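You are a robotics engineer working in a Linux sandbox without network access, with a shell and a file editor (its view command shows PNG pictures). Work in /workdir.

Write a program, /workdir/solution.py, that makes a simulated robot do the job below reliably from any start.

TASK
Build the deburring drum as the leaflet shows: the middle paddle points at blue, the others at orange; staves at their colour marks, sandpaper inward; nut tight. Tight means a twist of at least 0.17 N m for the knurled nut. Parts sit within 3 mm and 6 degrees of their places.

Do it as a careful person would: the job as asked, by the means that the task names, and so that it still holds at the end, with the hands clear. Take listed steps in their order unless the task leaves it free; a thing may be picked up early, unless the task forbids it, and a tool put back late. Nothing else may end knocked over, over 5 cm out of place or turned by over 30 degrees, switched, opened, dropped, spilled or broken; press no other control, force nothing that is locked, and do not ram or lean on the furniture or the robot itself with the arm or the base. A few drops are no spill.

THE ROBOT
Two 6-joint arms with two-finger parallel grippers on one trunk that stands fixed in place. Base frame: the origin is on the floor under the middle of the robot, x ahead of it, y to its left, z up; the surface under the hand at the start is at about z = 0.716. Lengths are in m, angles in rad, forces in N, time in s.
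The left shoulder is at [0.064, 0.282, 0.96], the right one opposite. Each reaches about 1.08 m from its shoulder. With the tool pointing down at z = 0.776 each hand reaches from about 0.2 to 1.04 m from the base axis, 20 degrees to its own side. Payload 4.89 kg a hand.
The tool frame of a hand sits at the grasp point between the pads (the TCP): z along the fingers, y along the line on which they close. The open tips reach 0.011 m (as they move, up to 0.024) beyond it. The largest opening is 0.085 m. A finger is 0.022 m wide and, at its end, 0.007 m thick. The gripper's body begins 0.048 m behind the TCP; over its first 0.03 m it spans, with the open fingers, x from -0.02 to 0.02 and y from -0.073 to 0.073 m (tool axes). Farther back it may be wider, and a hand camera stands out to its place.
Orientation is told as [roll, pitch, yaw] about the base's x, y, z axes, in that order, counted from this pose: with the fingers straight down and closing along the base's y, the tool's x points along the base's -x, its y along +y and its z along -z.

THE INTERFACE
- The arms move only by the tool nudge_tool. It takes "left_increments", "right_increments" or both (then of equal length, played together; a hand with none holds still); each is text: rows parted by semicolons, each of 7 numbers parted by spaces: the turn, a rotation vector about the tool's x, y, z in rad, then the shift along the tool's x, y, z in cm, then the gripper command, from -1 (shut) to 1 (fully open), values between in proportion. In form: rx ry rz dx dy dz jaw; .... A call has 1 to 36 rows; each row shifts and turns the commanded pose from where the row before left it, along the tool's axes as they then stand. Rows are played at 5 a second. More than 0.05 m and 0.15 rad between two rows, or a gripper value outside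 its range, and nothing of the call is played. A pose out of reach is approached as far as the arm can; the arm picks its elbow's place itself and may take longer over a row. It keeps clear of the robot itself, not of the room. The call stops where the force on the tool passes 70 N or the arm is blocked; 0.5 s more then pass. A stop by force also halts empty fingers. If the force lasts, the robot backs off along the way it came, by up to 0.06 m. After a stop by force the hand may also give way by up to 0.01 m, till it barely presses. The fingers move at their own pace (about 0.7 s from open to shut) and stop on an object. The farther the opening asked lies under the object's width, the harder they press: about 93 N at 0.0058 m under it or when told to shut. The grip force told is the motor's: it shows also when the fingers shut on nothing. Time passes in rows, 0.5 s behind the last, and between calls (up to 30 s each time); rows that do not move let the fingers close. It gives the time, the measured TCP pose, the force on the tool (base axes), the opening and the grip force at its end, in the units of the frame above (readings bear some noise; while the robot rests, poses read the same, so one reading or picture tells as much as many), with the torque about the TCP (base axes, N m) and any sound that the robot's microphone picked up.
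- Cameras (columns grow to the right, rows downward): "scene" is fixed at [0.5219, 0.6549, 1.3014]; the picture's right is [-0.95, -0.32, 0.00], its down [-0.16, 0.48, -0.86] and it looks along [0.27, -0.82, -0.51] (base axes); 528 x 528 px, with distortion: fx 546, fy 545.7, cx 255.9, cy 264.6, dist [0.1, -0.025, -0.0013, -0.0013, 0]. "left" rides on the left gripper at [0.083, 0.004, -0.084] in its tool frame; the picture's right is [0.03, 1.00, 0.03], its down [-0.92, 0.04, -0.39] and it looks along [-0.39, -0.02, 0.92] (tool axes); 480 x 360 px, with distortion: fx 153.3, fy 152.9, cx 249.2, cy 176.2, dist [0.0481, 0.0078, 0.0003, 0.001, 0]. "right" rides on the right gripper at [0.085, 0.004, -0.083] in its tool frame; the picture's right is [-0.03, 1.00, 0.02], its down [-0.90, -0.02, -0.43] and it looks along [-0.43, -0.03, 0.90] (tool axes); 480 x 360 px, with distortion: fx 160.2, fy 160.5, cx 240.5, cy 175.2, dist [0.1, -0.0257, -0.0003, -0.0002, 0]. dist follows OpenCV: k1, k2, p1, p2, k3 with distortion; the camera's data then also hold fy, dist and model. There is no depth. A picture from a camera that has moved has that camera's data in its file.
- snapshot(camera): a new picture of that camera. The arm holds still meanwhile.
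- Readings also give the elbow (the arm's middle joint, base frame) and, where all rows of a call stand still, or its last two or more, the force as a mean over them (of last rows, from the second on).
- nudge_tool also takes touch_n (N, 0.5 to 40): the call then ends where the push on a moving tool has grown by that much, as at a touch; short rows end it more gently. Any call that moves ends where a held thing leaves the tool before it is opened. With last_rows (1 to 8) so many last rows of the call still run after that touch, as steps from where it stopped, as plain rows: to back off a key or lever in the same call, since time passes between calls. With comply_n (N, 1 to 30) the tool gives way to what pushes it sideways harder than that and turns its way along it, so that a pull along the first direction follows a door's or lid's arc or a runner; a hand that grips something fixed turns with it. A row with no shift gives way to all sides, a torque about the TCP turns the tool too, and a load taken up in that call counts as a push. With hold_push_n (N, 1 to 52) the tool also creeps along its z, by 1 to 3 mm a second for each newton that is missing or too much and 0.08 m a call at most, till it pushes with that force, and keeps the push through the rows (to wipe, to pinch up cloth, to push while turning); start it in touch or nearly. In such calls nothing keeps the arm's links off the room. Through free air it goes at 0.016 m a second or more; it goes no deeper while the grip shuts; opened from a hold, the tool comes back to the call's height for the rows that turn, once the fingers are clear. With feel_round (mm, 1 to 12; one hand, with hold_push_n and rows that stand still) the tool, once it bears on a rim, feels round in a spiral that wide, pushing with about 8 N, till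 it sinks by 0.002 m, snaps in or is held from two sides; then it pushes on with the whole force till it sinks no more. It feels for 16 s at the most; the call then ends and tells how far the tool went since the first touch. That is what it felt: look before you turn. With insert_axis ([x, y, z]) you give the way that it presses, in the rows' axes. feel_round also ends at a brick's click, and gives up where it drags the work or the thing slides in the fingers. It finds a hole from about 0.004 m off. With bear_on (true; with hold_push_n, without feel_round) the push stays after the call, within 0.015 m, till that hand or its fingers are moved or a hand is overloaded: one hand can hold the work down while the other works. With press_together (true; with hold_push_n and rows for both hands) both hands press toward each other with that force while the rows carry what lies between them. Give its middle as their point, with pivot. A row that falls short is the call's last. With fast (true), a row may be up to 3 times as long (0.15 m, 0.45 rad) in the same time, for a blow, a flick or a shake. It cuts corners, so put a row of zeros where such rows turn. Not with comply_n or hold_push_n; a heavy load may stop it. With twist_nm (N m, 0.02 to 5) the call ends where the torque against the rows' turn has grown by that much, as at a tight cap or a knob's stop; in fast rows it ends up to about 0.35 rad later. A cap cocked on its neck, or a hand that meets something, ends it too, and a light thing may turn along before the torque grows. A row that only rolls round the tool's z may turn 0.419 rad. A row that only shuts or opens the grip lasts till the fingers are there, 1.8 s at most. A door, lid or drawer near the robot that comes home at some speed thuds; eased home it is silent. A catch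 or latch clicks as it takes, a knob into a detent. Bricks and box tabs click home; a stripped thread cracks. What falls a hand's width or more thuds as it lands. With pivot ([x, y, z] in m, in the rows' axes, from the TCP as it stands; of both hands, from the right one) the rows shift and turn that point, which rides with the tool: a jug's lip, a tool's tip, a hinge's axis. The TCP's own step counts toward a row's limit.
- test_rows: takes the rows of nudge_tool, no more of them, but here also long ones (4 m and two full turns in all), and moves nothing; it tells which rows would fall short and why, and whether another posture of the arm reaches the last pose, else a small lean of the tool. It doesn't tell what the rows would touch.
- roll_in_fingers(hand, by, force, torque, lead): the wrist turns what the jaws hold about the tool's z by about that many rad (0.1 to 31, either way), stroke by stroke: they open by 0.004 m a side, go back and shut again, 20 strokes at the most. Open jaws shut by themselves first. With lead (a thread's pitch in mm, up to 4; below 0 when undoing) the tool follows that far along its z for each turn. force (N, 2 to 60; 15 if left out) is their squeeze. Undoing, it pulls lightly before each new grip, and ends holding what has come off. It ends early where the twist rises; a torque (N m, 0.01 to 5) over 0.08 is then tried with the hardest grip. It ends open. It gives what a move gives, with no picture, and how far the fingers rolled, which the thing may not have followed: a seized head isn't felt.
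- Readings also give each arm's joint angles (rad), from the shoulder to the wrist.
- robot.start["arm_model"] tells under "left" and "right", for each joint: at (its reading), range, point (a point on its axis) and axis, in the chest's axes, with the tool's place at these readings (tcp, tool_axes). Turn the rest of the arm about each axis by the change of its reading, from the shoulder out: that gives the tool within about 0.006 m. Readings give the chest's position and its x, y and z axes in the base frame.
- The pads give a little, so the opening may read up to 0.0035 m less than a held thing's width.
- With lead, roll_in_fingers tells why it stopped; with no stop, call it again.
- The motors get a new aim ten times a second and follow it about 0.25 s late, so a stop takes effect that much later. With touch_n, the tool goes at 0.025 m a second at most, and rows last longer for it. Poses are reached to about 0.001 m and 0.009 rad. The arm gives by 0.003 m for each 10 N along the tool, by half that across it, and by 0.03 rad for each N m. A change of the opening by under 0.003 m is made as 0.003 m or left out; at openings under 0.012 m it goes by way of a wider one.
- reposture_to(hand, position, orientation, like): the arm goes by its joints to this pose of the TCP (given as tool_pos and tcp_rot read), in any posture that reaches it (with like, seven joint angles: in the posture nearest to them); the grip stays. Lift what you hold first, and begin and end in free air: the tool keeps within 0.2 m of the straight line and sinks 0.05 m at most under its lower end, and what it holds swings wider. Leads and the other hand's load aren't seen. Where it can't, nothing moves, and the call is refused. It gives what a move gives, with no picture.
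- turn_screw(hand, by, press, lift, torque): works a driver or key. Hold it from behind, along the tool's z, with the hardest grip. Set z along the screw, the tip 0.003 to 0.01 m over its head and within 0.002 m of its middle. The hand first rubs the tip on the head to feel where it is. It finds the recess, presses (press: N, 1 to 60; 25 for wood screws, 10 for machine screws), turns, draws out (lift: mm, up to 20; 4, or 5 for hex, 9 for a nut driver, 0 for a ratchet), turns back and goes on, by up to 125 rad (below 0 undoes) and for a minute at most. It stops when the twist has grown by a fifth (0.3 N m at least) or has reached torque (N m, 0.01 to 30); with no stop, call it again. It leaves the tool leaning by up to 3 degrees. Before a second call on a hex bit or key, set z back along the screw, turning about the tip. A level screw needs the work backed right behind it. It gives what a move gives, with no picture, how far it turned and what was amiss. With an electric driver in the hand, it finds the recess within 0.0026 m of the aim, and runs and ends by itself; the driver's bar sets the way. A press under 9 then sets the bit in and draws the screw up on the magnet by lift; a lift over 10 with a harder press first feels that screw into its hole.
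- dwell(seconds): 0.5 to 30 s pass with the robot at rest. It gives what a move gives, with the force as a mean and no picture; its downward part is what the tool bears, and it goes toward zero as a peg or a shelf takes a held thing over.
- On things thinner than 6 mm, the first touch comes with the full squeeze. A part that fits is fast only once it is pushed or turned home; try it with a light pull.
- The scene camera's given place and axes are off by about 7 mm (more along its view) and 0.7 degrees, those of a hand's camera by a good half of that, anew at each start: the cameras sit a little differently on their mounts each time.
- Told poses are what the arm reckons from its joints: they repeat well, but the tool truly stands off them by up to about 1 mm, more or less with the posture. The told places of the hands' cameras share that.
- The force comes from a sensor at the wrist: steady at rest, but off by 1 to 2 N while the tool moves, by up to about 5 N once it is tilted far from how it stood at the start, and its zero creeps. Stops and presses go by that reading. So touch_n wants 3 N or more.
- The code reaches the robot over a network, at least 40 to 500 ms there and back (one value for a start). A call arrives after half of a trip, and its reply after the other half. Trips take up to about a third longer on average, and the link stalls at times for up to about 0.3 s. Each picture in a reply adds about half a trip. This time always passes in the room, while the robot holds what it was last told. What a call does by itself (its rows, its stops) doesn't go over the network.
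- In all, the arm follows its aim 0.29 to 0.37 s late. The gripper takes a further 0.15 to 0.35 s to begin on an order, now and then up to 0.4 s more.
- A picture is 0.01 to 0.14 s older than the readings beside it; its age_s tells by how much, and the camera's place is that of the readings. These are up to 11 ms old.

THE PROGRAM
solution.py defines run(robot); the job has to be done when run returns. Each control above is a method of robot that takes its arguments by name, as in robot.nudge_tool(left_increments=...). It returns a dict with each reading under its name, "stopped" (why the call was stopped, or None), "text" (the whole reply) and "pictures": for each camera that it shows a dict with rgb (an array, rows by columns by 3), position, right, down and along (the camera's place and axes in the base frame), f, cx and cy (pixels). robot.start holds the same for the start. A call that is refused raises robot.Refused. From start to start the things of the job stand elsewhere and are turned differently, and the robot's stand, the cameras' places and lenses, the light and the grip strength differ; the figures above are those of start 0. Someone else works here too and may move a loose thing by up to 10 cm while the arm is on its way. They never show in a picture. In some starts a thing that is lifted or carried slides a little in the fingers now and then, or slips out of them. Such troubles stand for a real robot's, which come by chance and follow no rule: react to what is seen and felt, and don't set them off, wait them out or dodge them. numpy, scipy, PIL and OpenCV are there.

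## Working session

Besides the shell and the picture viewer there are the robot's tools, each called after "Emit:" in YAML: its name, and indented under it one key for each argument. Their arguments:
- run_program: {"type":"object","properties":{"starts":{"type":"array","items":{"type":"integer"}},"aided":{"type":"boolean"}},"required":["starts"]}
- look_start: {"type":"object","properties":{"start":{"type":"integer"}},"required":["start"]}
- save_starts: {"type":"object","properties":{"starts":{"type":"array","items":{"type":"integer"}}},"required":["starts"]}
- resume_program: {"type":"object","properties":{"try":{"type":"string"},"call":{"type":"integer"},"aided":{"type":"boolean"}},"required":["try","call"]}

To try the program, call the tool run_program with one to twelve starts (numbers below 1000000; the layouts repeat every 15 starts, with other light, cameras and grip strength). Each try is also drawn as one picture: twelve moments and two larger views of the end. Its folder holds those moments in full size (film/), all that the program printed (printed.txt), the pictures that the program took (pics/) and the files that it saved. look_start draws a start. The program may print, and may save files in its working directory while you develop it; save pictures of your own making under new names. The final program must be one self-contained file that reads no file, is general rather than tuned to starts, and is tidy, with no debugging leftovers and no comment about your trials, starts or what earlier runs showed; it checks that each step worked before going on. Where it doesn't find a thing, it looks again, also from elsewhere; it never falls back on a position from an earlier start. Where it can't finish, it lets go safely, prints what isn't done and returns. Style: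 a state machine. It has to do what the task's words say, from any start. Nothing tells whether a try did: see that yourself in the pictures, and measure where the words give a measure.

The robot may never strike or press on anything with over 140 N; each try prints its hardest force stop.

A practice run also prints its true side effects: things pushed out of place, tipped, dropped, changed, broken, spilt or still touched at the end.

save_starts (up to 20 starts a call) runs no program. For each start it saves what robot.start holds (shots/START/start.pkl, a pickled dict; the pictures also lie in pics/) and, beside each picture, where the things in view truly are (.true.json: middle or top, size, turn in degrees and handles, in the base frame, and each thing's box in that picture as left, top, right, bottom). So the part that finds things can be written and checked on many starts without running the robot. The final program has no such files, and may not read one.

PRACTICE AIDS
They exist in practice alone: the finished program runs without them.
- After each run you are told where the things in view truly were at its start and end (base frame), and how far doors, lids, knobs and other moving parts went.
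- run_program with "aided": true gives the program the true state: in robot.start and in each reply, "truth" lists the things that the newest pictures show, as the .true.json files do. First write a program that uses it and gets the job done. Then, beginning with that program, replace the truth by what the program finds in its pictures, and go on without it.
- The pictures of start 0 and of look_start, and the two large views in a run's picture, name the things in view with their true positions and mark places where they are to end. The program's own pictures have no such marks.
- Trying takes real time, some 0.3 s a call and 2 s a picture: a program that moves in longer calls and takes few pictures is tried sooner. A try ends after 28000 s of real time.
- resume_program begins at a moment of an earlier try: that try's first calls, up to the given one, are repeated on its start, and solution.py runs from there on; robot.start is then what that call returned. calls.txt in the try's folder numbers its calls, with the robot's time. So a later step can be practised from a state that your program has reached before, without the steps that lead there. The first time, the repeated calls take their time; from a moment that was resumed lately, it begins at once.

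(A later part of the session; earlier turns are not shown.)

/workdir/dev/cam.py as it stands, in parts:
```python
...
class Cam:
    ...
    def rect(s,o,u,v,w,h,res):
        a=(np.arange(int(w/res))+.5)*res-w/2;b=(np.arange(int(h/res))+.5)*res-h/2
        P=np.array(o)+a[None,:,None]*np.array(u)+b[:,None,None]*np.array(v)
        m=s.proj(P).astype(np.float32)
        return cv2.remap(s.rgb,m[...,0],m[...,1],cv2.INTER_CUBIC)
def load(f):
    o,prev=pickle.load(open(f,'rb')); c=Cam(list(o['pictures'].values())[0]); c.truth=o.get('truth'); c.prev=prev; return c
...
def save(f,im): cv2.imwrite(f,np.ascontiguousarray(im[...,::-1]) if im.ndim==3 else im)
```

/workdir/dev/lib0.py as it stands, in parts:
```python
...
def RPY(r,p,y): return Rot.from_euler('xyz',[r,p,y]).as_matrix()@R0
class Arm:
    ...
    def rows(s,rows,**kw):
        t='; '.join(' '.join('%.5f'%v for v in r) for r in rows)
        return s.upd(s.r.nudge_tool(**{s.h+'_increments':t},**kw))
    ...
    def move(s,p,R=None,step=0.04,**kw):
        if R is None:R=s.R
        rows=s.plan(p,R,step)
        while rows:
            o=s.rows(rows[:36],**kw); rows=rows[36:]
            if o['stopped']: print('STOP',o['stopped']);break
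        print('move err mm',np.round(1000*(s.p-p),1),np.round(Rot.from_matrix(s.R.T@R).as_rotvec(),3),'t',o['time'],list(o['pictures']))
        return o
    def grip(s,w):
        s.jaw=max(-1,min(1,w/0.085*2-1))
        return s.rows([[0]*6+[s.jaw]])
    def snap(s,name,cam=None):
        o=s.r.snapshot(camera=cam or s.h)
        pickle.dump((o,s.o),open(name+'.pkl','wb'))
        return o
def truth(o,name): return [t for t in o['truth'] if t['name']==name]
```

View /workdir/v/a.png

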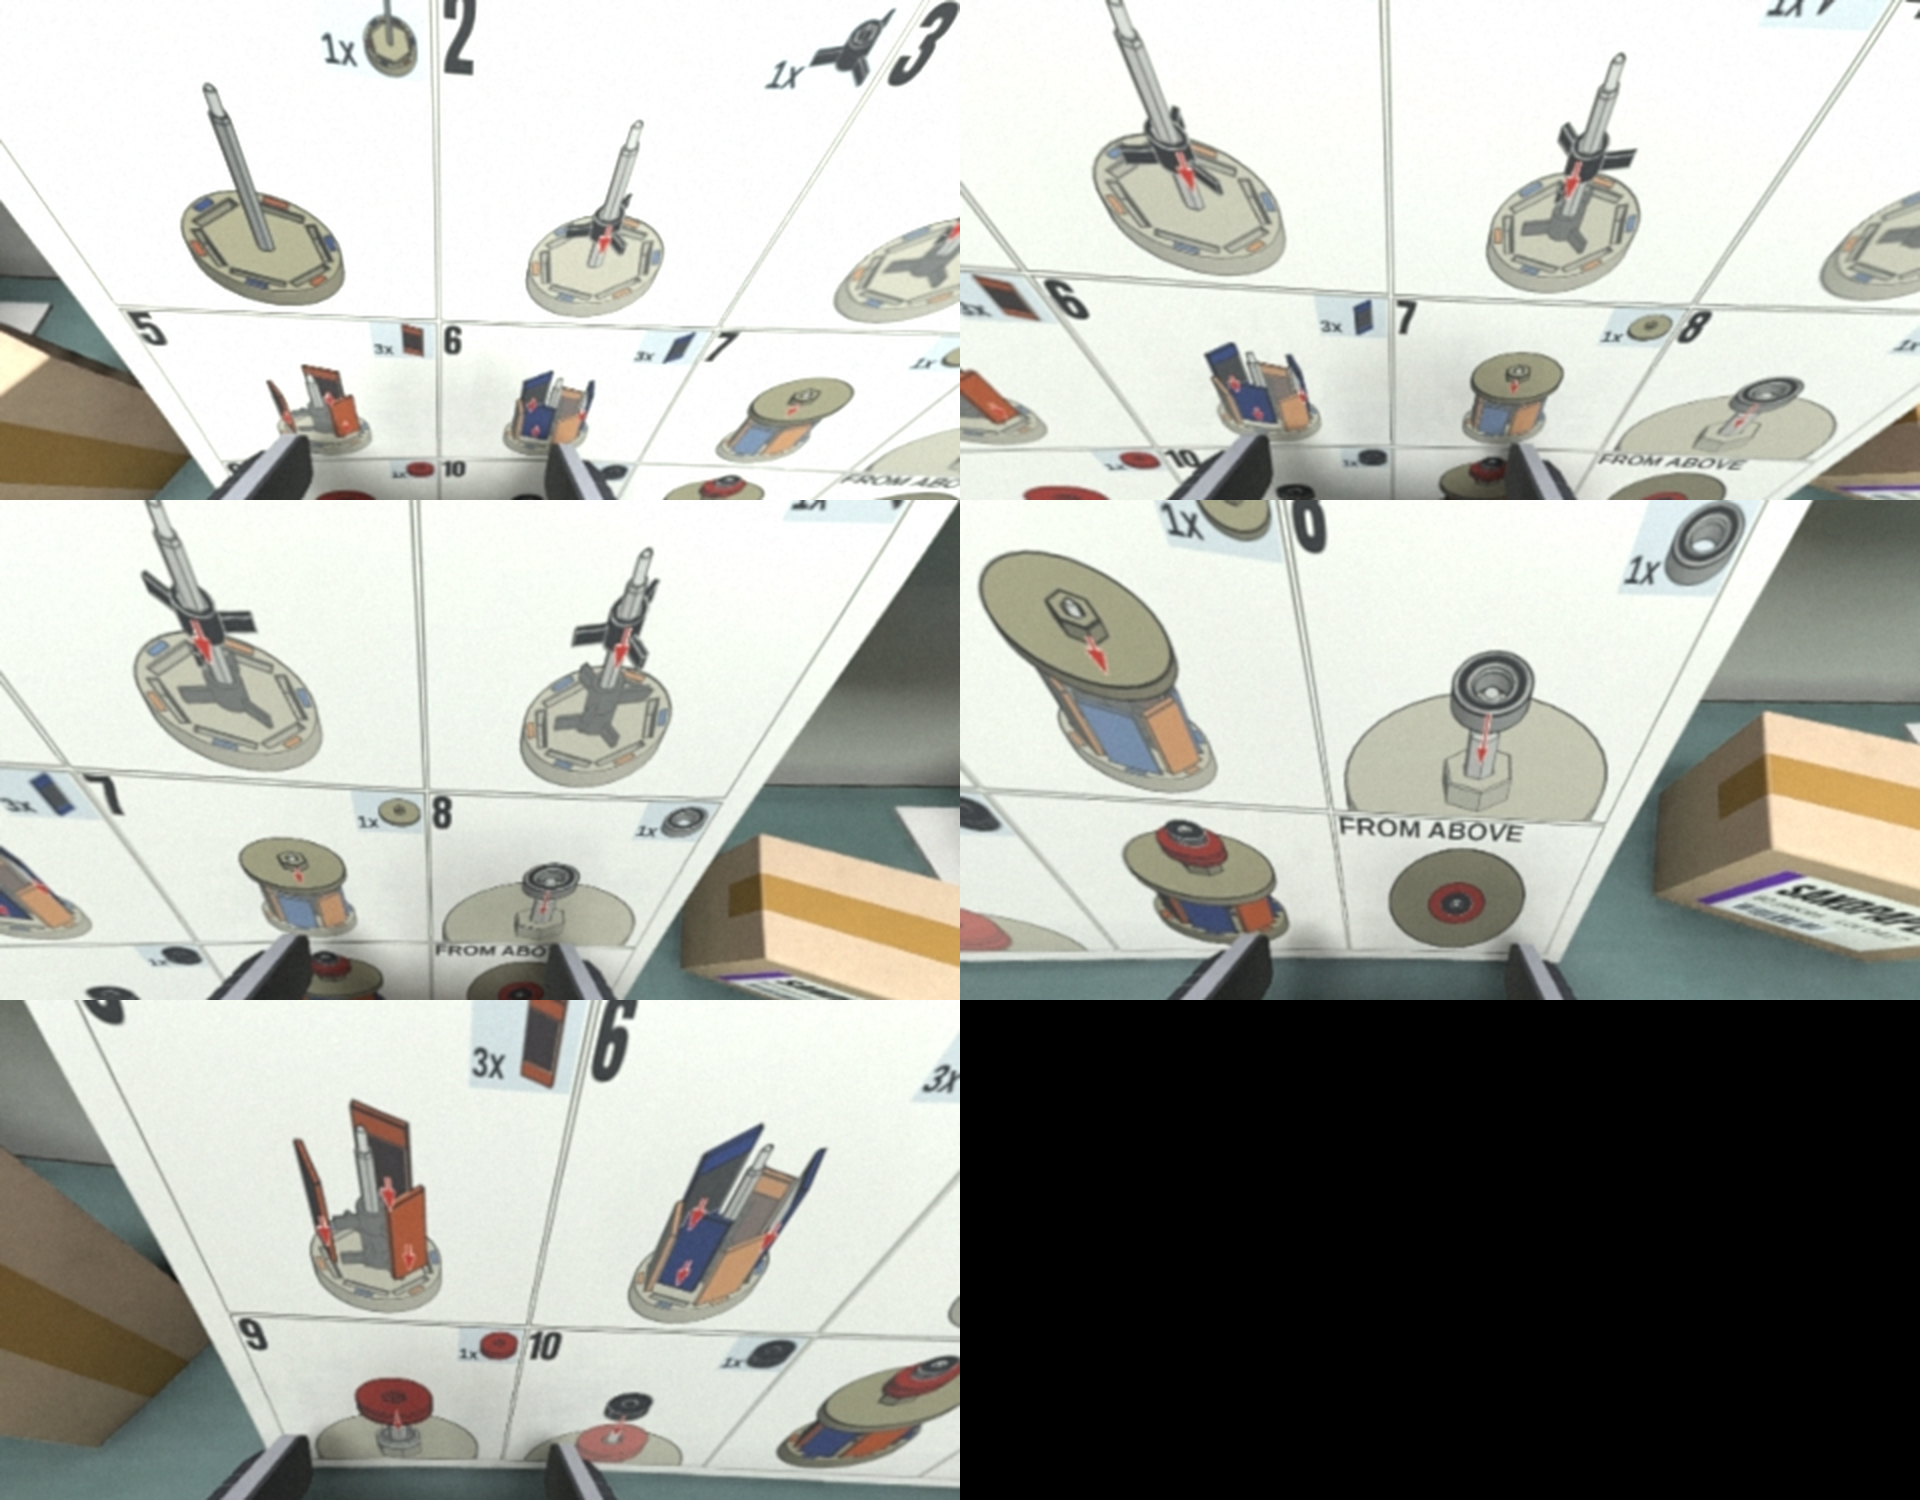

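```bash
cd /workdir; cat > dev/reach.py <<'E'
import json,sys,pickle,glob
import numpy as np
for s in range(20):
    st=pickle.load(open(f'shots/{s}/start.pkl','rb'))
    T={}
    for f in glob.glob(f'shots/{s}/pics/*.true.json'):
        for x in json.load(open(f))['things']:
            T[(x['name'],tuple(x['centre']))]=x
    am=st['arm_model']; c=np.array(st['chest position']);ax=np.array(st['chest axes'])
    L=c+ax.T@am['left']['point'][0];R=c+ax.T@am['right']['point'][0]
    print(s,c,np.round(ax[0],3),am['left']['point'][0],am['right']['point'][0],am['left']['axis'][0],end=' ')
    for n in ['drum base','sanding stave','drum paddle','drum end disc','ball bearing','drive pulley','knurled nut']:
        g=[x for (k,_),x in T.items() if k==n]
        d=[(np.linalg.norm((x['centre']-L)[:2]),np.linalg.norm((x['centre']-R)[:2])) for x in g]
        if n=='sanding stave': d=[np.max(d,0)]
        print(n.split()[-1][:4],' '.join('%.2f/%.2f'%tuple(v) for v in d),end=' ')
    print()
E
python3 dev/reach.py
```

```text
0 [-1.0e-04  1.0e-04  9.6e-01] [1. 0. 0.] [0.06, 0.42, 0.0] [0.06, -0.42, 0.0] [0.0, 0.0, -1.0] base 0.94/0.87 stav 0.88/1.03 padd 0.74/0.85 0.79/0.79 0.88/0.71 disc 1.08/0.85 bear 0.95/0.99 pull 1.07/0.94 nut 0.94/0.64 
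1 [ 0.   -0.    0.96] [1. 0. 0.] [0.06, 0.42, 0.0] [0.06, -0.42, 0.0] [0.0, 0.0, -1.0] base 0.93/0.90 stav 0.94/1.09 padd 0.73/0.94 0.77/0.77 0.84/0.70 disc 1.08/0.80 bear 0.72/0.86 pull 0.90/0.64 nut 0.95/0.61 
2 [-0.0e+00 -1.0e-04  9.6e-01] [ 1. -0.  0.] [0.06, 0.42, 0.0] [0.06, -0.42, 0.0] [0.0, 0.0, -1.0] base 0.87/0.80 stav 0.91/1.02 padd 0.68/0.82 0.72/0.71 0.88/0.65 disc 0.99/0.64 bear 0.77/0.65 pull 0.86/0.51 nut 0.97/0.75 
3 [ 0.000e+00 -2.000e-04  9.601e-01] [1. 0. 0.] [0.06, 0.42, 0.0] [0.06, -0.42, 0.0] [0.0, 0.0, -1.0] base 0.92/0.70 stav 0.87/0.88 padd 1.05/0.51 0.71/0.58 0.81/0.51 disc 1.07/0.67 bear 0.89/0.42 pull 0.64/0.71 nut 0.85/0.47 
4 [-0.000e+00 -1.000e-04  9.598e-01] [1. 0. 0.] [0.06, 0.42, 0.0] [0.06, -0.42, 0.0] [0.0, 0.0, -1.0] base 0.85/1.06 stav 0.74/1.17 padd 0.71/0.99 0.71/0.86 0.74/0.80 disc 0.92/0.96 bear 0.77/0.94 pull 0.96/0.89 nut 0.87/0.76 
5 [-0.000e+00  2.000e-04  9.599e-01] [ 1. -0.  0.] [0.06, 0.42, 0.0] [0.06, -0.42, 0.0] [0.0, 0.0, -1.0] base 0.93/1.02 stav 0.91/1.17 padd 0.77/0.92 0.76/0.83 0.82/0.79 disc 1.03/0.95 bear 0.95/0.79 pull 0.94/0.73 nut 1.09/0.87 
6 [0.     0.     0.9601] [1. 0. 0.] [0.06, 0.42, 0.0] [0.06, -0.42, 0.0] [0.0, 0.0, -1.0] base 0.87/0.75 stav 0.82/0.96 padd 0.61/0.77 0.86/0.56 0.76/0.60 disc 1.01/0.72 bear 0.92/0.51 pull 0.70/0.66 nut 0.91/0.58 
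7 [-0.     -0.      0.9599] [1. 0. 0.] [0.06, 0.42, 0.0] [0.06, -0.42, 0.0] [0.0, 0.0, -1.0] base 0.90/0.79 stav 0.80/0.98 padd 0.91/0.54 0.74/0.70 0.82/0.59 disc 1.02/0.74 bear 0.77/0.61 pull 0.62/0.80 nut 0.84/0.67 
8 [-0.000e+00 -1.000e-04  9.601e-01] [1. 0. 0.] [0.06, 0.42, 0.0] [0.06, -0.42, 0.0] [0.0, 0.0, -1.0] base 0.89/0.95 stav 0.89/1.13 padd 0.71/0.88 0.89/0.81 0.82/0.82 disc 1.06/0.96 bear 1.03/1.05 pull 0.75/0.82 nut 0.96/0.77 
9 [1.0e-04 1.0e-04 9.6e-01] [1. 0. 0.] [0.06, 0.42, 0.0] [0.06, -0.42, 0.0] [0.0, 0.0, -1.0] base 1.03/0.77 stav 0.97/0.96 padd 0.79/0.86 0.85/0.68 0.98/0.62 disc 1.12/0.67 bear 0.97/0.51 pull 0.85/0.57 nut 0.95/0.54 
10 [-3.000e-04 -2.000e-04  9.601e-01] [ 1. -0.  0.] [0.06, 0.42, 0.0] [0.06, -0.42, 0.0] [0.0, 0.0, -1.0] base 0.93/0.96 stav 0.80/1.08 padd 0.76/0.78 0.83/0.90 0.92/0.83 disc 1.04/0.94 bear 0.87/0.74 pull 0.79/0.93 nut 0.91/0.77 
11 [-1.0e-04  0.0e+00  9.6e-01] [ 1. -0.  0.] [0.06, 0.42, 0.0] [0.06, -0.42, 0.0] [0.0, 0.0, -1.0] base 0.86/0.88 stav 0.92/1.14 padd 0.71/0.99 0.69/0.89 0.89/0.78 disc 1.04/0.85 bear 0.98/0.91 pull 0.90/0.61 nut 0.78/0.69 
12 [1.000e-04 1.000e-04 9.602e-01] [1. 0. 0.] [0.06, 0.42, 0.0] [0.06, -0.42, 0.0] [0.0, 0.0, -1.0] base 0.81/0.98 stav 0.72/1.09 padd 0.66/0.87 0.89/0.76 0.71/0.73 disc 0.89/0.88 bear 0.78/0.78 pull 0.61/0.76 nut 0.95/0.85 
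13 [2.000e-04 0.000e+00 9.601e-01] [1. 0. 0.] [0.06, 0.42, 0.0] [0.06, -0.42, 0.0] [0.0, 0.0, -1.0] base 0.96/0.76 stav 0.95/0.91 padd 0.67/0.76 0.77/0.67 0.95/0.61 disc 1.09/0.70 bear 0.75/0.56 pull 0.82/0.51 nut 0.93/0.49 
14 [-1.0e-04 -1.0e-04  9.6e-01] [ 1. -0.  0.] [0.06, 0.42, 0.0] [0.06, -0.42, 0.0] [0.0, 0.0, -1.0] base 0.95/0.89 stav 0.93/1.03 padd 0.94/0.62 0.69/0.71 0.80/0.78 disc 1.06/0.84 bear 0.88/0.75 pull 0.63/0.84 nut 0.72/0.86 
15 [ 0.   -0.    0.96] [1. 0. 0.] [0.06, 0.42, 0.0] [0.06, -0.42, 0.0] [0.0, 0.0, -1.0] base 0.94/0.87 stav 0.88/1.03 padd 0.74/0.85 0.79/0.79 0.88/0.71 disc 1.08/0.85 bear 0.95/0.99 pull 1.07/0.94 nut 0.94/0.64 
16 [2.000e-04 2.000e-04 9.599e-01] [1. 0. 0.] [0.06, 0.42, 0.0] [0.06, -0.42, 0.0] [0.0, 0.0, -1.0] base 0.93/0.90 stav 0.94/1.09 padd 0.73/0.94 0.77/0.77 0.84/0.70 disc 1.08/0.80 bear 0.72/0.86 pull 0.90/0.64 nut 0.95/0.61 
17 [0.000e+00 1.000e-04 9.602e-01] [1. 0. 0.] [0.06, 0.42, 0.0] [0.06, -0.42, 0.0] [0.0, 0.0, -1.0] base 0.87/0.80 stav 0.91/1.02 padd 0.68/0.82 0.72/0.71 0.88/0.65 disc 0.99/0.64 bear 0.77/0.65 pull 0.86/0.51 nut 0.97/0.75 
18 [ 1.000e-04 -1.000e-04  9.599e-01] [1. 0. 0.] [0.06, 0.42, 0.0] [0.06, -0.42, 0.0] [0.0, 0.0, -1.0] base 0.92/0.70 stav 0.87/0.88 padd 1.05/0.51 0.71/0.58 0.81/0.51 disc 1.08/0.67 bear 0.89/0.42 pull 0.64/0.71 nut 0.85/0.47 
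19 [-0.      0.      0.9601] [ 1. -0.  0.] [0.06, 0.42, 0.0] [0.06, -0.42, 0.0] [0.0, 0.0, -1.0] base 0.85/1.06 stav 0.74/1.17 padd 0.71/0.99 0.71/0.86 0.74/0.80 disc 0.92/0.96 bear 0.77/0.94 pull 0.96/0.89 nut 0.87/0.76 
```

```bash
cd /workdir; cat > dev/e1.py <<'E'
def run(robot):
    A=Arm(robot,'right'); L=Arm(robot,'left')
    T=lambda n,i=0:np.array(truth(robot.start,n)[i]['centre'])
    L.move([0.55,0.5,1.05],RPY(0,0,0))
    z0=0.713; b=T('drum base'); CAM=np.array([0.085,0,-0.084])
    def over(p,z,yaw,off,name,pitch=0):
        R=RPY(0,pitch,yaw)
        q=np.array([p[0],p[1],z])+off*np.array([np.cos(yaw),np.sin(yaw),0])
        A.move(q,R); A.snap(name)
    A.move([b[0],b[1],1.0],RPY(0,0,0))
    for k,y in enumerate((-2.4,-0.8,0.8,2.4)):
        over(b,0.90,y,0.06,'b%d'%k)
    over(b,0.90,0,0.085,'b4')
    over(b,0.90,0,0.0,'b5')
    over(b,0.845,0,0.0,'b6')
    over(b,0.90,0,-0.05,'b7',-0.5)
    over(b,0.84,0,-0.04,'b8',-0.6)
    over(b,0.79,0,-0.04,'b9',-0.5)
    A.move([0.68,-0.1,0.92],RPY(0,0,0))
    for nm,p in (('p',T('drum paddle',1)),('n',T('knurled nut')),('g',T('ball bearing')),('d',T('drum end disc')),('u',T('drive pulley'))):
        y0={'p':-2.4,'n':-2.4,'g':-2.4,'d':-1.57,'u':-2.4}[nm]
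        A.move([A.p[0],A.p[1],0.92]); A.move([p[0],p[1],0.92],RPY(0,0,y0))
        over(p,0.765,y0,0.0,nm+'0')
        over(p,0.755,y0,0.085,nm+'1')
        if nm in 'dg': over(p,0.73,y0,0.085,nm+'3')
        over(p,0.765,y0,0.085,nm+'4')
        over(p,0.765,y0-0.4,-0.0,nm+'2')
    A.move([A.p[0],A.p[1],0.92])
    p=T('drum paddle',1)
    A.move([p[0],p[1],0.92],RPY(0,0,0));over(p,0.765,0,0.0,'p5',-0.5);over(p,0.77,0,0.03,'p6',-0.7)
    p=T('drive pulley')
    A.move([A.p[0],A.p[1],0.92]);A.move([p[0],p[1],0.92],RPY(0,0,0));over(p,0.765,0,0.0,'u5',-0.5);over(p,0.77,0,0.03,'u6',-0.7)
    A.move([A.p[0],A.p[1],0.92])
    p=T('drum end disc')
    A.move([p[0],p[1],0.92],RPY(0,0,0));over(p,0.78,0,0.0,'d5',-0.5);over(p,0.775,0,-0.01,'d6',-0.7)
    A.move([A.p[0],A.p[1],0.95]);A.move([0.6,-0.1,1.0],RPY(0,0,0))
    for d in (0.0002,0.0002,0.0005,0.001,-0.0002,-0.0005,-0.001,0,0):
        p0=A.p.copy(); A.rows([[0,0,0,0,100*d,0,1]]); print('small',d,np.round(1000*(A.p-p0),2),A.o['right_tcp_rot'],A.o['right_force'])
    L.move([0.6,0.15,1.06],RPY(-1.2,0,0)); L.snap('h0')
    A.grip(0.0);L.snap('h1');A.snap('h2')
    A.move([0.6,-0.1,1.0],RPY(0,0,1.57));L.snap('h3');A.grip(0.085);L.snap('h4');A.grip(0.03);L.snap('h5')
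E
cat dev/lib0.py dev/e1.py > solution.py
```

```text
(no output)
```

Emit:
run_program:
  starts: [7]
  aided: true

```text
start 7: the program ran to its end; ended at 151 s after 117 calls; force stops 0; side effects: none; picture: runs/005_start7/film.png
truly, at the start (base frame, m): drum base middle [0.788, -0.113, 0.794], turned 113.0 degrees; sanding stave middle [0.749, 0.127, 0.765], turned -105.0 degrees; sanding stave middle [0.768, 0.205, 0.765], turned -104.0 degrees; sanding stave middle [0.695, 0.14, 0.765], turned -104.0 degrees; sanding stave middle [0.715, 0.219, 0.765], turned 76.0 degrees; sanding stave middle [0.822, 0.192, 0.765], turned 76.0 degrees; sanding stave middle [0.802, 0.113, 0.765], turned 76.0 degrees; drum paddle middle [0.59, -0.315, 0.724], turned 113.0 degrees; drum paddle middle [0.641, -0.031, 0.724], turned -49.0 degrees; drum paddle middle [0.608, -0.194, 0.724], turned 54.0 degrees; drum end disc middle [0.788, -0.296, 0.727], turned -7.0 degrees; ball bearing middle [0.595, -0.135, 0.717], turned 106.0 degrees; drive pulley middle [0.619, 0.152, 0.721], turned -90.0 degrees; knurled nut middle [0.673, -0.15, 0.721], turned -12.0 degrees; thumb nut middle [0.666, 0.275, 0.721], turned -131.0 degrees; thumb nut middle [0.752, 0.287, 0.721], turned -94.0 degrees
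truly, at the end (base frame, m): drum base middle [0.788, -0.113, 0.794], turned 113.0 degrees; sanding stave middle [0.749, 0.127, 0.765], turned -105.0 degrees; sanding stave middle [0.768, 0.205, 0.765], turned -104.0 degrees; sanding stave middle [0.695, 0.14, 0.765], turned -104.0 degrees; sanding stave middle [0.715, 0.219, 0.765], turned 76.0 degrees; sanding stave middle [0.822, 0.192, 0.765], turned 76.0 degrees; sanding stave middle [0.802, 0.113, 0.765], turned 76.0 degrees; drum paddle middle [0.59, -0.315, 0.724], turned 113.0 degrees; drum paddle middle [0.641, -0.031, 0.724], turned -49.0 degrees; drum paddle middle [0.608, -0.194, 0.724], turned 54.0 degrees; drum end disc middle [0.788, -0.296, 0.727], turned -7.0 degrees; ball bearing middle [0.595, -0.135, 0.717], turned 106.0 degrees; drive pulley middle [0.619, 0.152, 0.721], turned -90.0 degrees; knurled nut middle [0.673, -0.15, 0.721], turned -12.0 degrees; thumb nut middle [0.666, 0.275, 0.721], turned -131.0 degrees; stave rack middle [0.758, 0.166, 0.723], turned -104.0 degrees
rr mm [0.3 0.1 0. ] [ 0.007 -0.005 -0.005] t 69.1 []
move err mm [-0.1  0.3 -0.3] [0.002 0.01  0.002] t 70.9 []
move err mm [-0.4 -0.4 -0.2] [-0.002 -0.001  0.002] t 73.7 []
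move err mm [-0.4  0.7 -0.3] [ 0.004 -0.002  0.001] t 76.4 []
move err mm [-0.2 -0.3 -0.6] [-0.002 -0.002 -0.002] t 78.1 []
move err mm [-0.2  0.2  0.4] [-0.002 -0.004 -0.002] t 79.9 []
move err mm [ 0.6 -0.6  0.4] [ 0.005  0.005 -0.001] t 81.3 []
move err mm [-0.5  0.3 -0.3] [-0.005  0.002 -0.001] t 82.7 []
move err mm [-0.3 -1.4  0. ] [ 0.002 -0.007  0.003] t 85.4 []
move err mm [ 0.8  1.9 -0.8] [0.    0.002 0.   ] t 88.3 []
move err mm [-1.4  0.7 -0.8] [ 0.004  0.005 -0.002] t 91.6 []
move err mm [ 1.3 -0.2  0.8] [-0.003  0.004 -0.002] t 93.2 []
move err mm [-0.3 -0.8 -1. ] [ 0.002 -0.007  0.007] t 95.0 []
move err mm [-0.1  0.4  0.4] [-0.001 -0.004 -0.002] t 96.5 []
move err mm [-53.  -50.6  -0.7] [-0.005  0.001  0.353] t 97.9 []
move err mm [0.  0.3 0.3] [0. 0. 0.] t 99.9 []
move err mm [-0.4 -0.4  0. ] [-0.002  0.003  0.002] t 104.4 []
move err mm [0.1 1.2 1.3] [ 0.004 -0.004 -0.002] t 106.0 []
move err mm [ 0.2 -0.2 -0.5] [-0.004 -0.003  0.004] t 107.6 []
move err mm [-0.4 -1.2  0.1] [ 0.001 -0.001  0.002] t 109.6 []
move err mm [ 0.1  0.7 -0.2] [ 0.003  0.005 -0.004] t 111.5 []
move err mm [-0.1 -0.1  0.9] [-0.004  0.003 -0.   ] t 113.1 []
move err mm [ 0.2  0.  -0.9] [-0.001 -0.009 -0.002] t 114.7 []
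move err mm [-0.2 -0.4 -0.7] [0.002 0.005 0.   ] t 116.8 []
move err mm [0.9 0.1 1.1] [ 0.003 -0.     0.004] t 120.0 []
move err mm [ 0.5 -0.4 -0.1] [-0.005 -0.001  0.004] t 121.6 []
move err mm [-0.4  0.5 -0.5] [-0.005 -0.002 -0.004] t 123.2 []
move err mm [-0.4 -1.  -0.1] [ 0.002  0.    -0.   ] t 125.4 []
move err mm [-1.4 -0.4  0. ] [-0.002  0.007  0.002] t 127.7 []
small 0.0002 [ 0.8 -0.4 -0.3] [0.004, -0.003, 0.004] [-0.1, -0.4, 0.6]
small 0.0002 [0. 0. 0.] [0.004, -0.003, 0.004] [-0.1, -0.4, 1.0]
small 0.0005 [ 0.4  1.4 -0.1] [0.004, -0.003, 0.004] [-0.2, -0.2, 0.4]
small 0.001 [0.2 0.9 0.2] [0.004, -0.003, 0.004] [0.4, -0.2, 0.4]
small -0.0002 [0. 0. 0.] [0.004, -0.003, 0.004] [0.4, -0.4, 0.5]
small -0.0005 [-0.4 -1.1 -0.1] [0.004, -0.003, 0.004] [0.3, 0.0, 0.7]
small -0.001 [-0.4 -1.   0. ] [0.004, -0.003, 0.004] [0.1, -0.5, 0.8]
small 0 [0.1 0.  0.1] [0.004, -0.003, 0.004] [0.1, -0.4, 1.1]
small 0 [0. 0. 0.] [0.004, -0.003, 0.004] [0.1, -0.3, 0.9]
move err mm [ 0.7  1.  -2. ] [ 0.008 -0.006  0.005] t 139.6 []
move err mm [ 0.5  0.4 -0.2] [ 0.002 -0.002 -0.003] t 145.9 []
```

```bash
cd /workdir; cat > dev/mp.py <<'E'
# montage of pickled snaps: mp.py out cols scale dir names... [crop=x0,y0,x1,y1]
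import sys; sys.path.insert(0,'/workdir/dev')
from cam import *
from PIL import Image, ImageDraw
out,cols,sc,d=sys.argv[1],int(sys.argv[2]),float(sys.argv[3]),sys.argv[4]; ns=sys.argv[5:]; crop=None
if ns[-1].startswith('crop='): crop=tuple(map(int,ns.pop()[5:].split(',')))
ims=[]
for n in ns:
    i=Image.fromarray(load(f'{d}/{n}.pkl').rgb)
    if crop:i=i.crop(crop)
    i=i.resize((int(i.width*sc),int(i.height*sc)),Image.BICUBIC); ImageDraw.Draw(i).text((3,3),n,fill=(255,0,255)); ims.append(i)
w=max(i.width for i in ims);h=max(i.height for i in ims)
W=Image.new('RGB',(w*cols,h*((len(ims)+cols-1)//cols)))
for k,i in enumerate(ims): W.paste(i,((k%cols)*w,(k//cols)*h))
W.save(out)
E
python3 dev/mp.py v/a.png 4 1 runs/005_start7 b0 b4 b6 b7 b8 b9 p0 p1 p5 p6 n0 n1 g0 g3 d0 d5; python3 dev/mp.py v/b.png 3 1.2 runs/005_start7 d6 u5 u6 h0 h1 h2 h3 h4 h5
```

```text
(no output)
```

View /workdir/v/a.png

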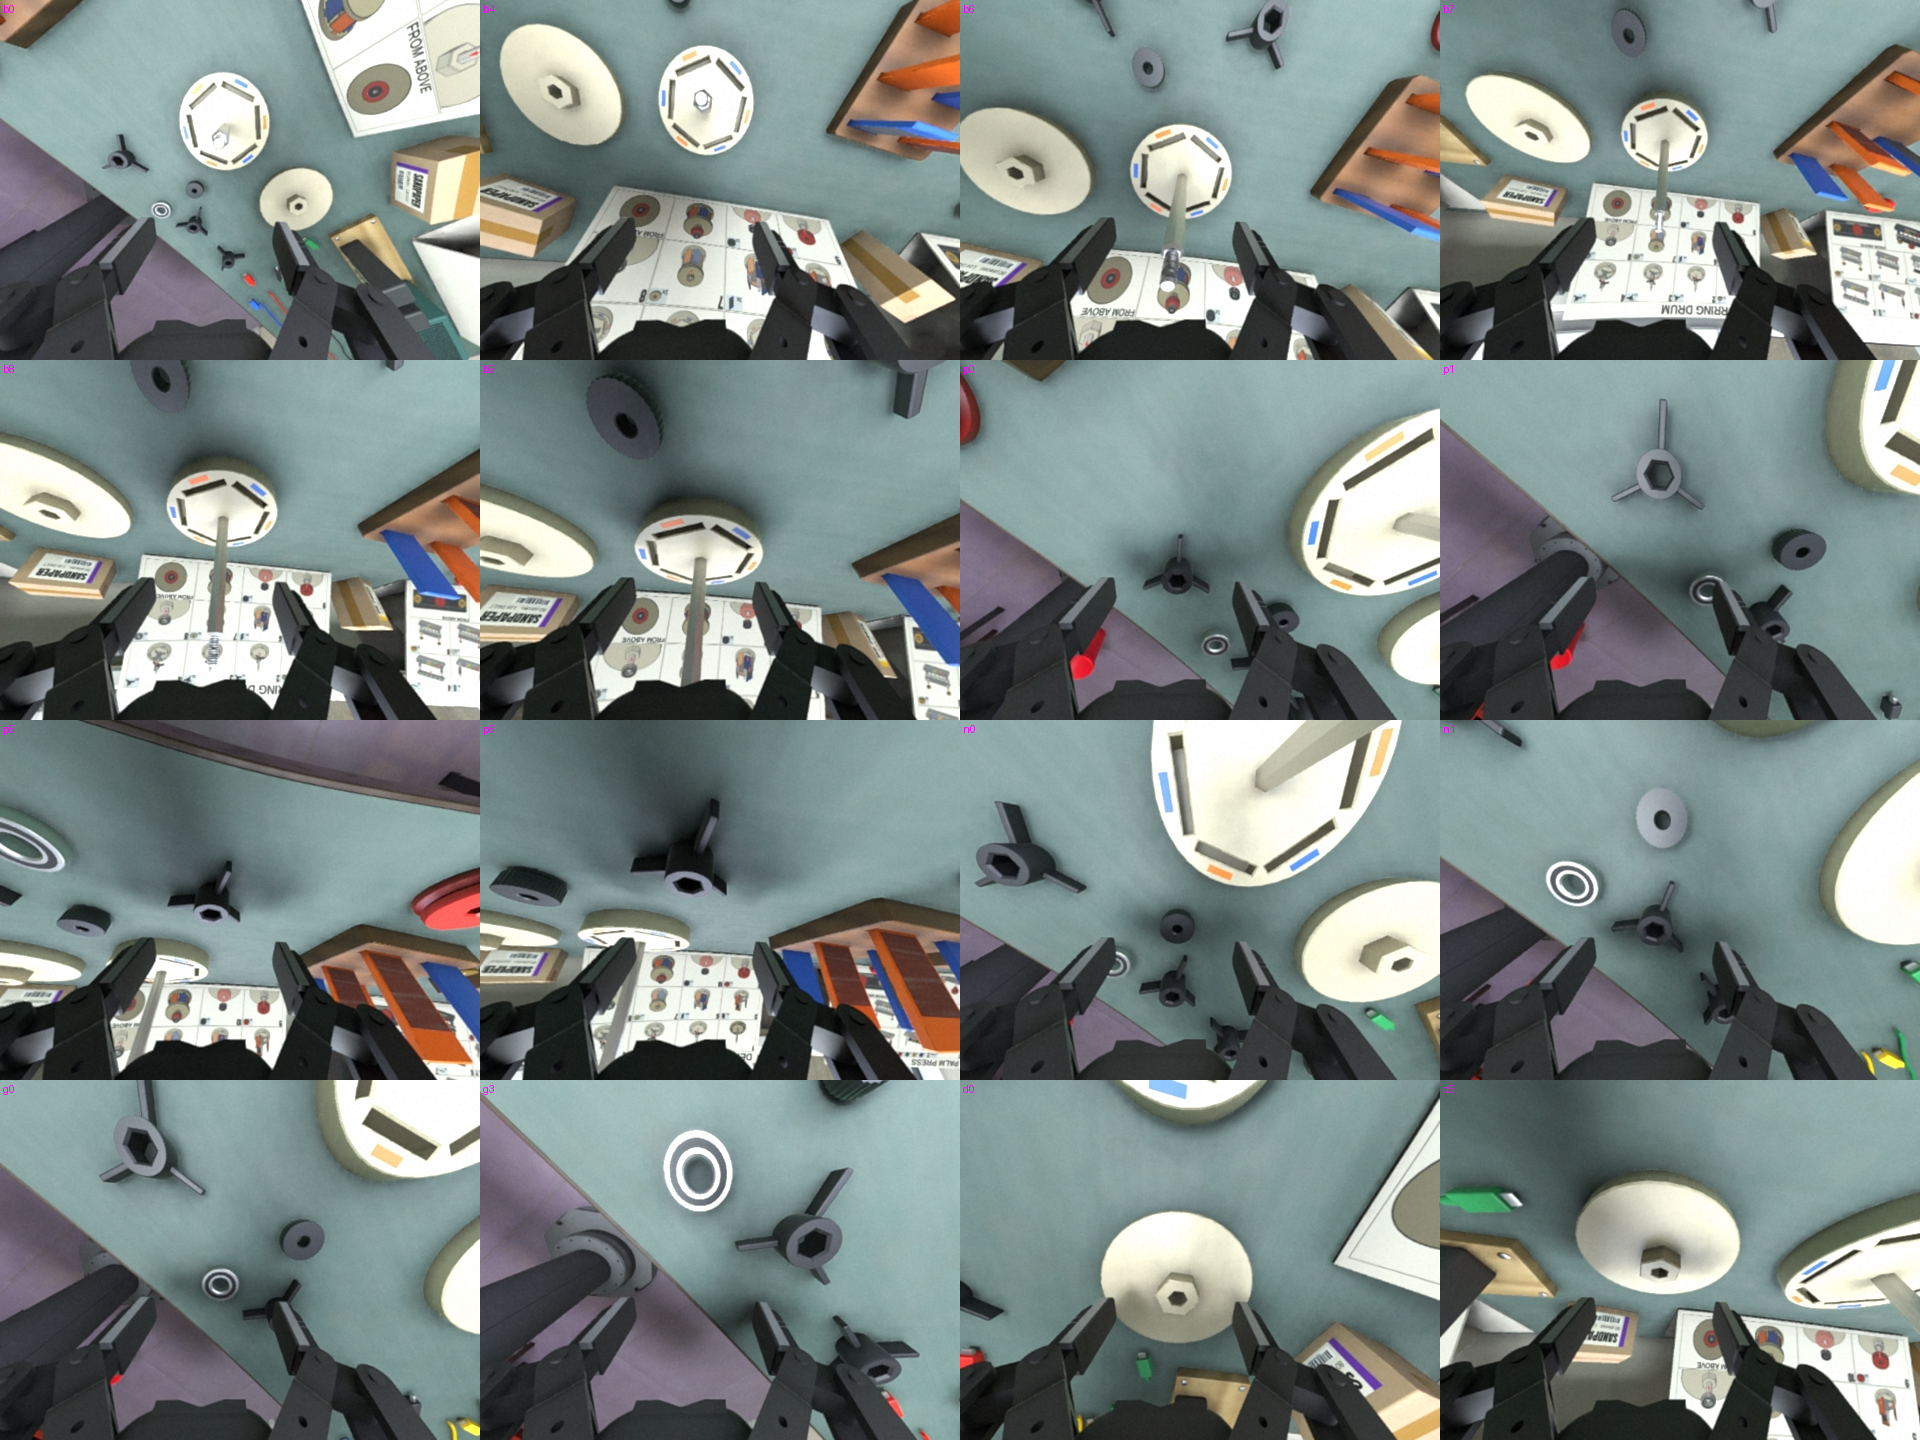

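View /workdir/v/b.png

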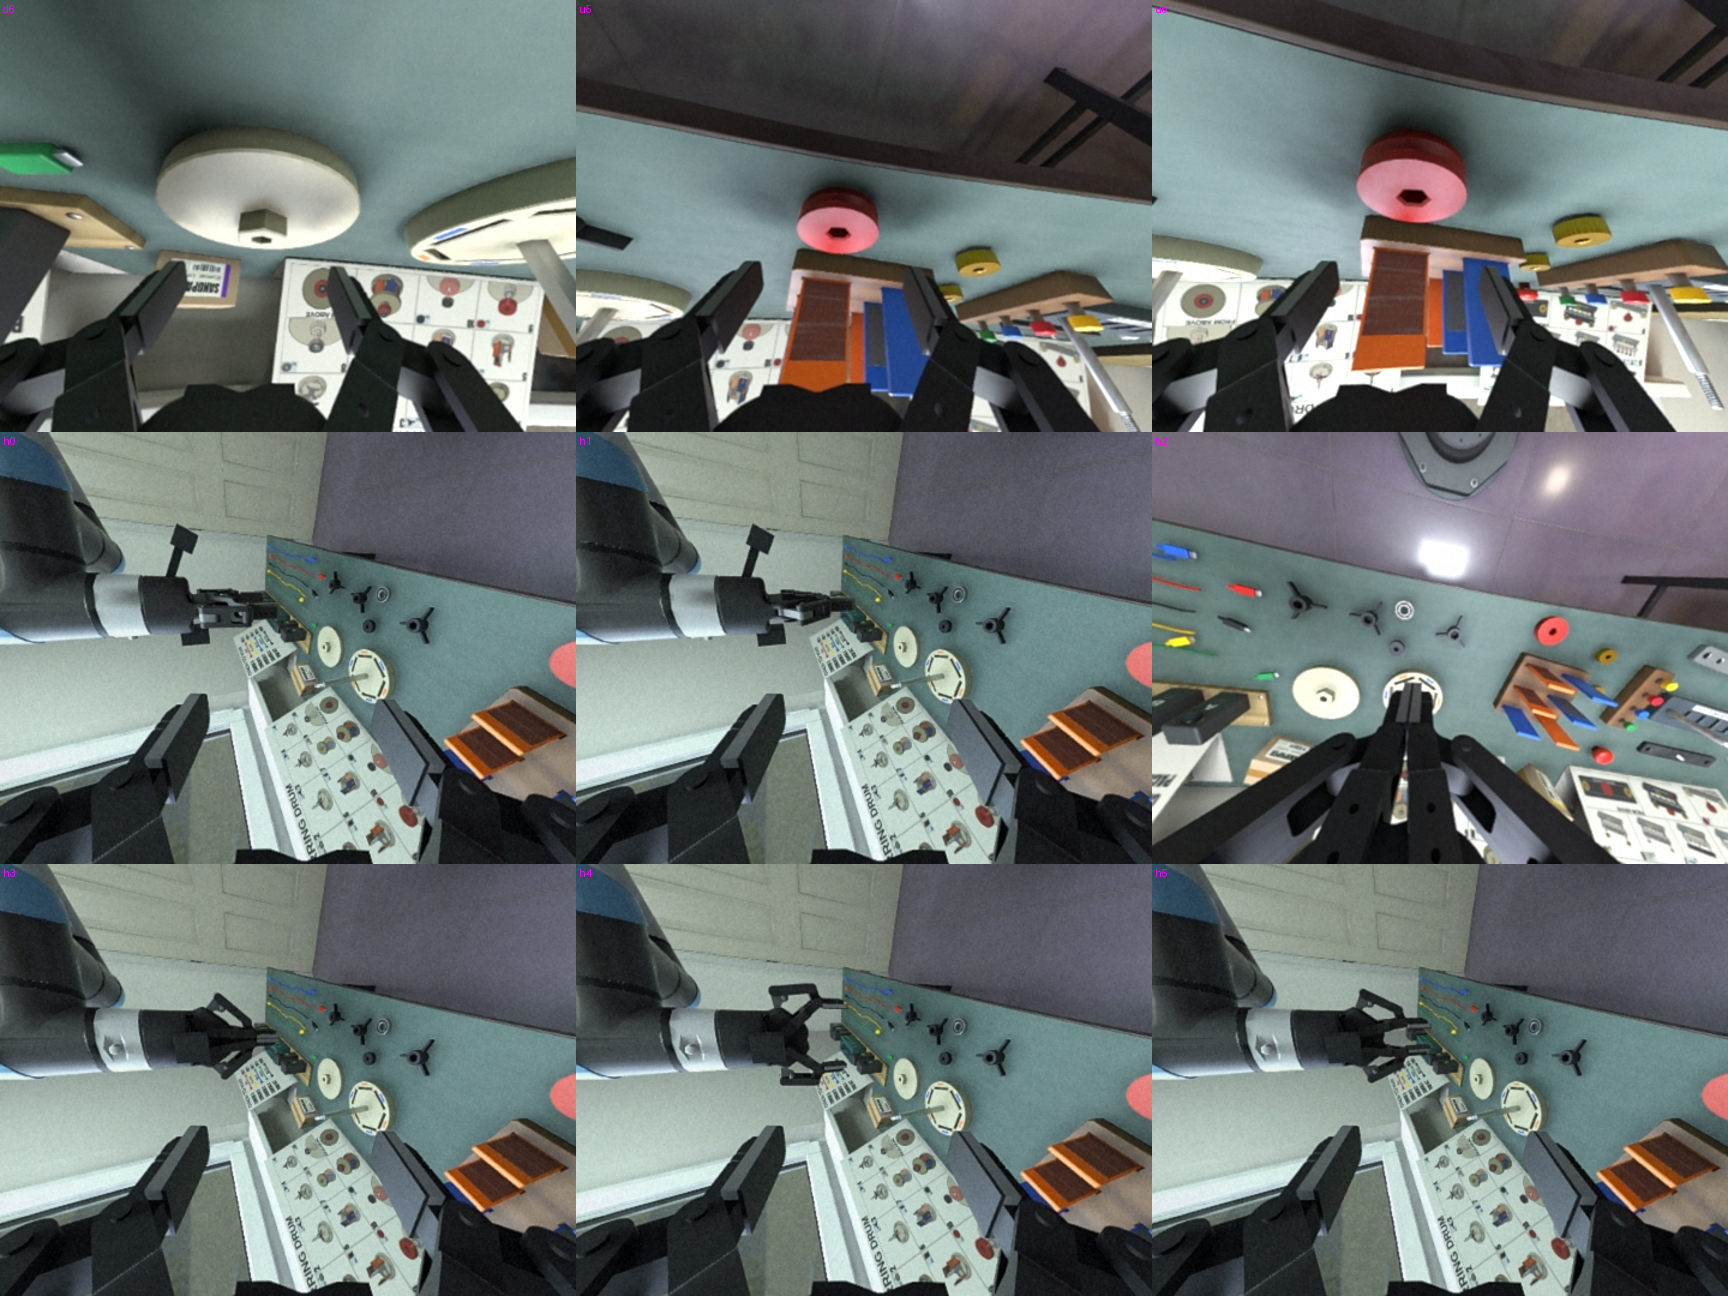

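```bash
cd /workdir/dev; cat > r1.py <<'E'
from cam import *
d='../runs/005_start7/'
def T(c,n,i=0): return [t for t in load(d+'b5.pkl').truth+load(d+'h2.pkl').truth if t['name']==n][i]
def top(name,ctr,z,yaw,w,px=640):
    c=load(d+name+'.pkl');a=np.radians(yaw)
    return c.rect([*ctr,z],[np.cos(a),np.sin(a),0],[np.sin(a),-np.cos(a),0],w,w,w/px*0.9999)[:px,:px]
ims=[top('b6',(0.788,-0.113),0.729,113,0.16),top('p1',(0.641,-0.031),0.735,-49,0.10),top('d3',(0.788,-0.296),0.742,-7,0.064),
top('g3',(0.595,-0.135),0.722,0,0.064),top('n1',(0.673,-0.15),0.728,0,0.064),top('u1',(0.619,0.152),0.73,-90,0.064)]
save('../v/a.png',np.vstack([np.hstack(ims[:3]),np.hstack(ims[3:])]))
E
python3 r1.py
```

```text
(no output)
```

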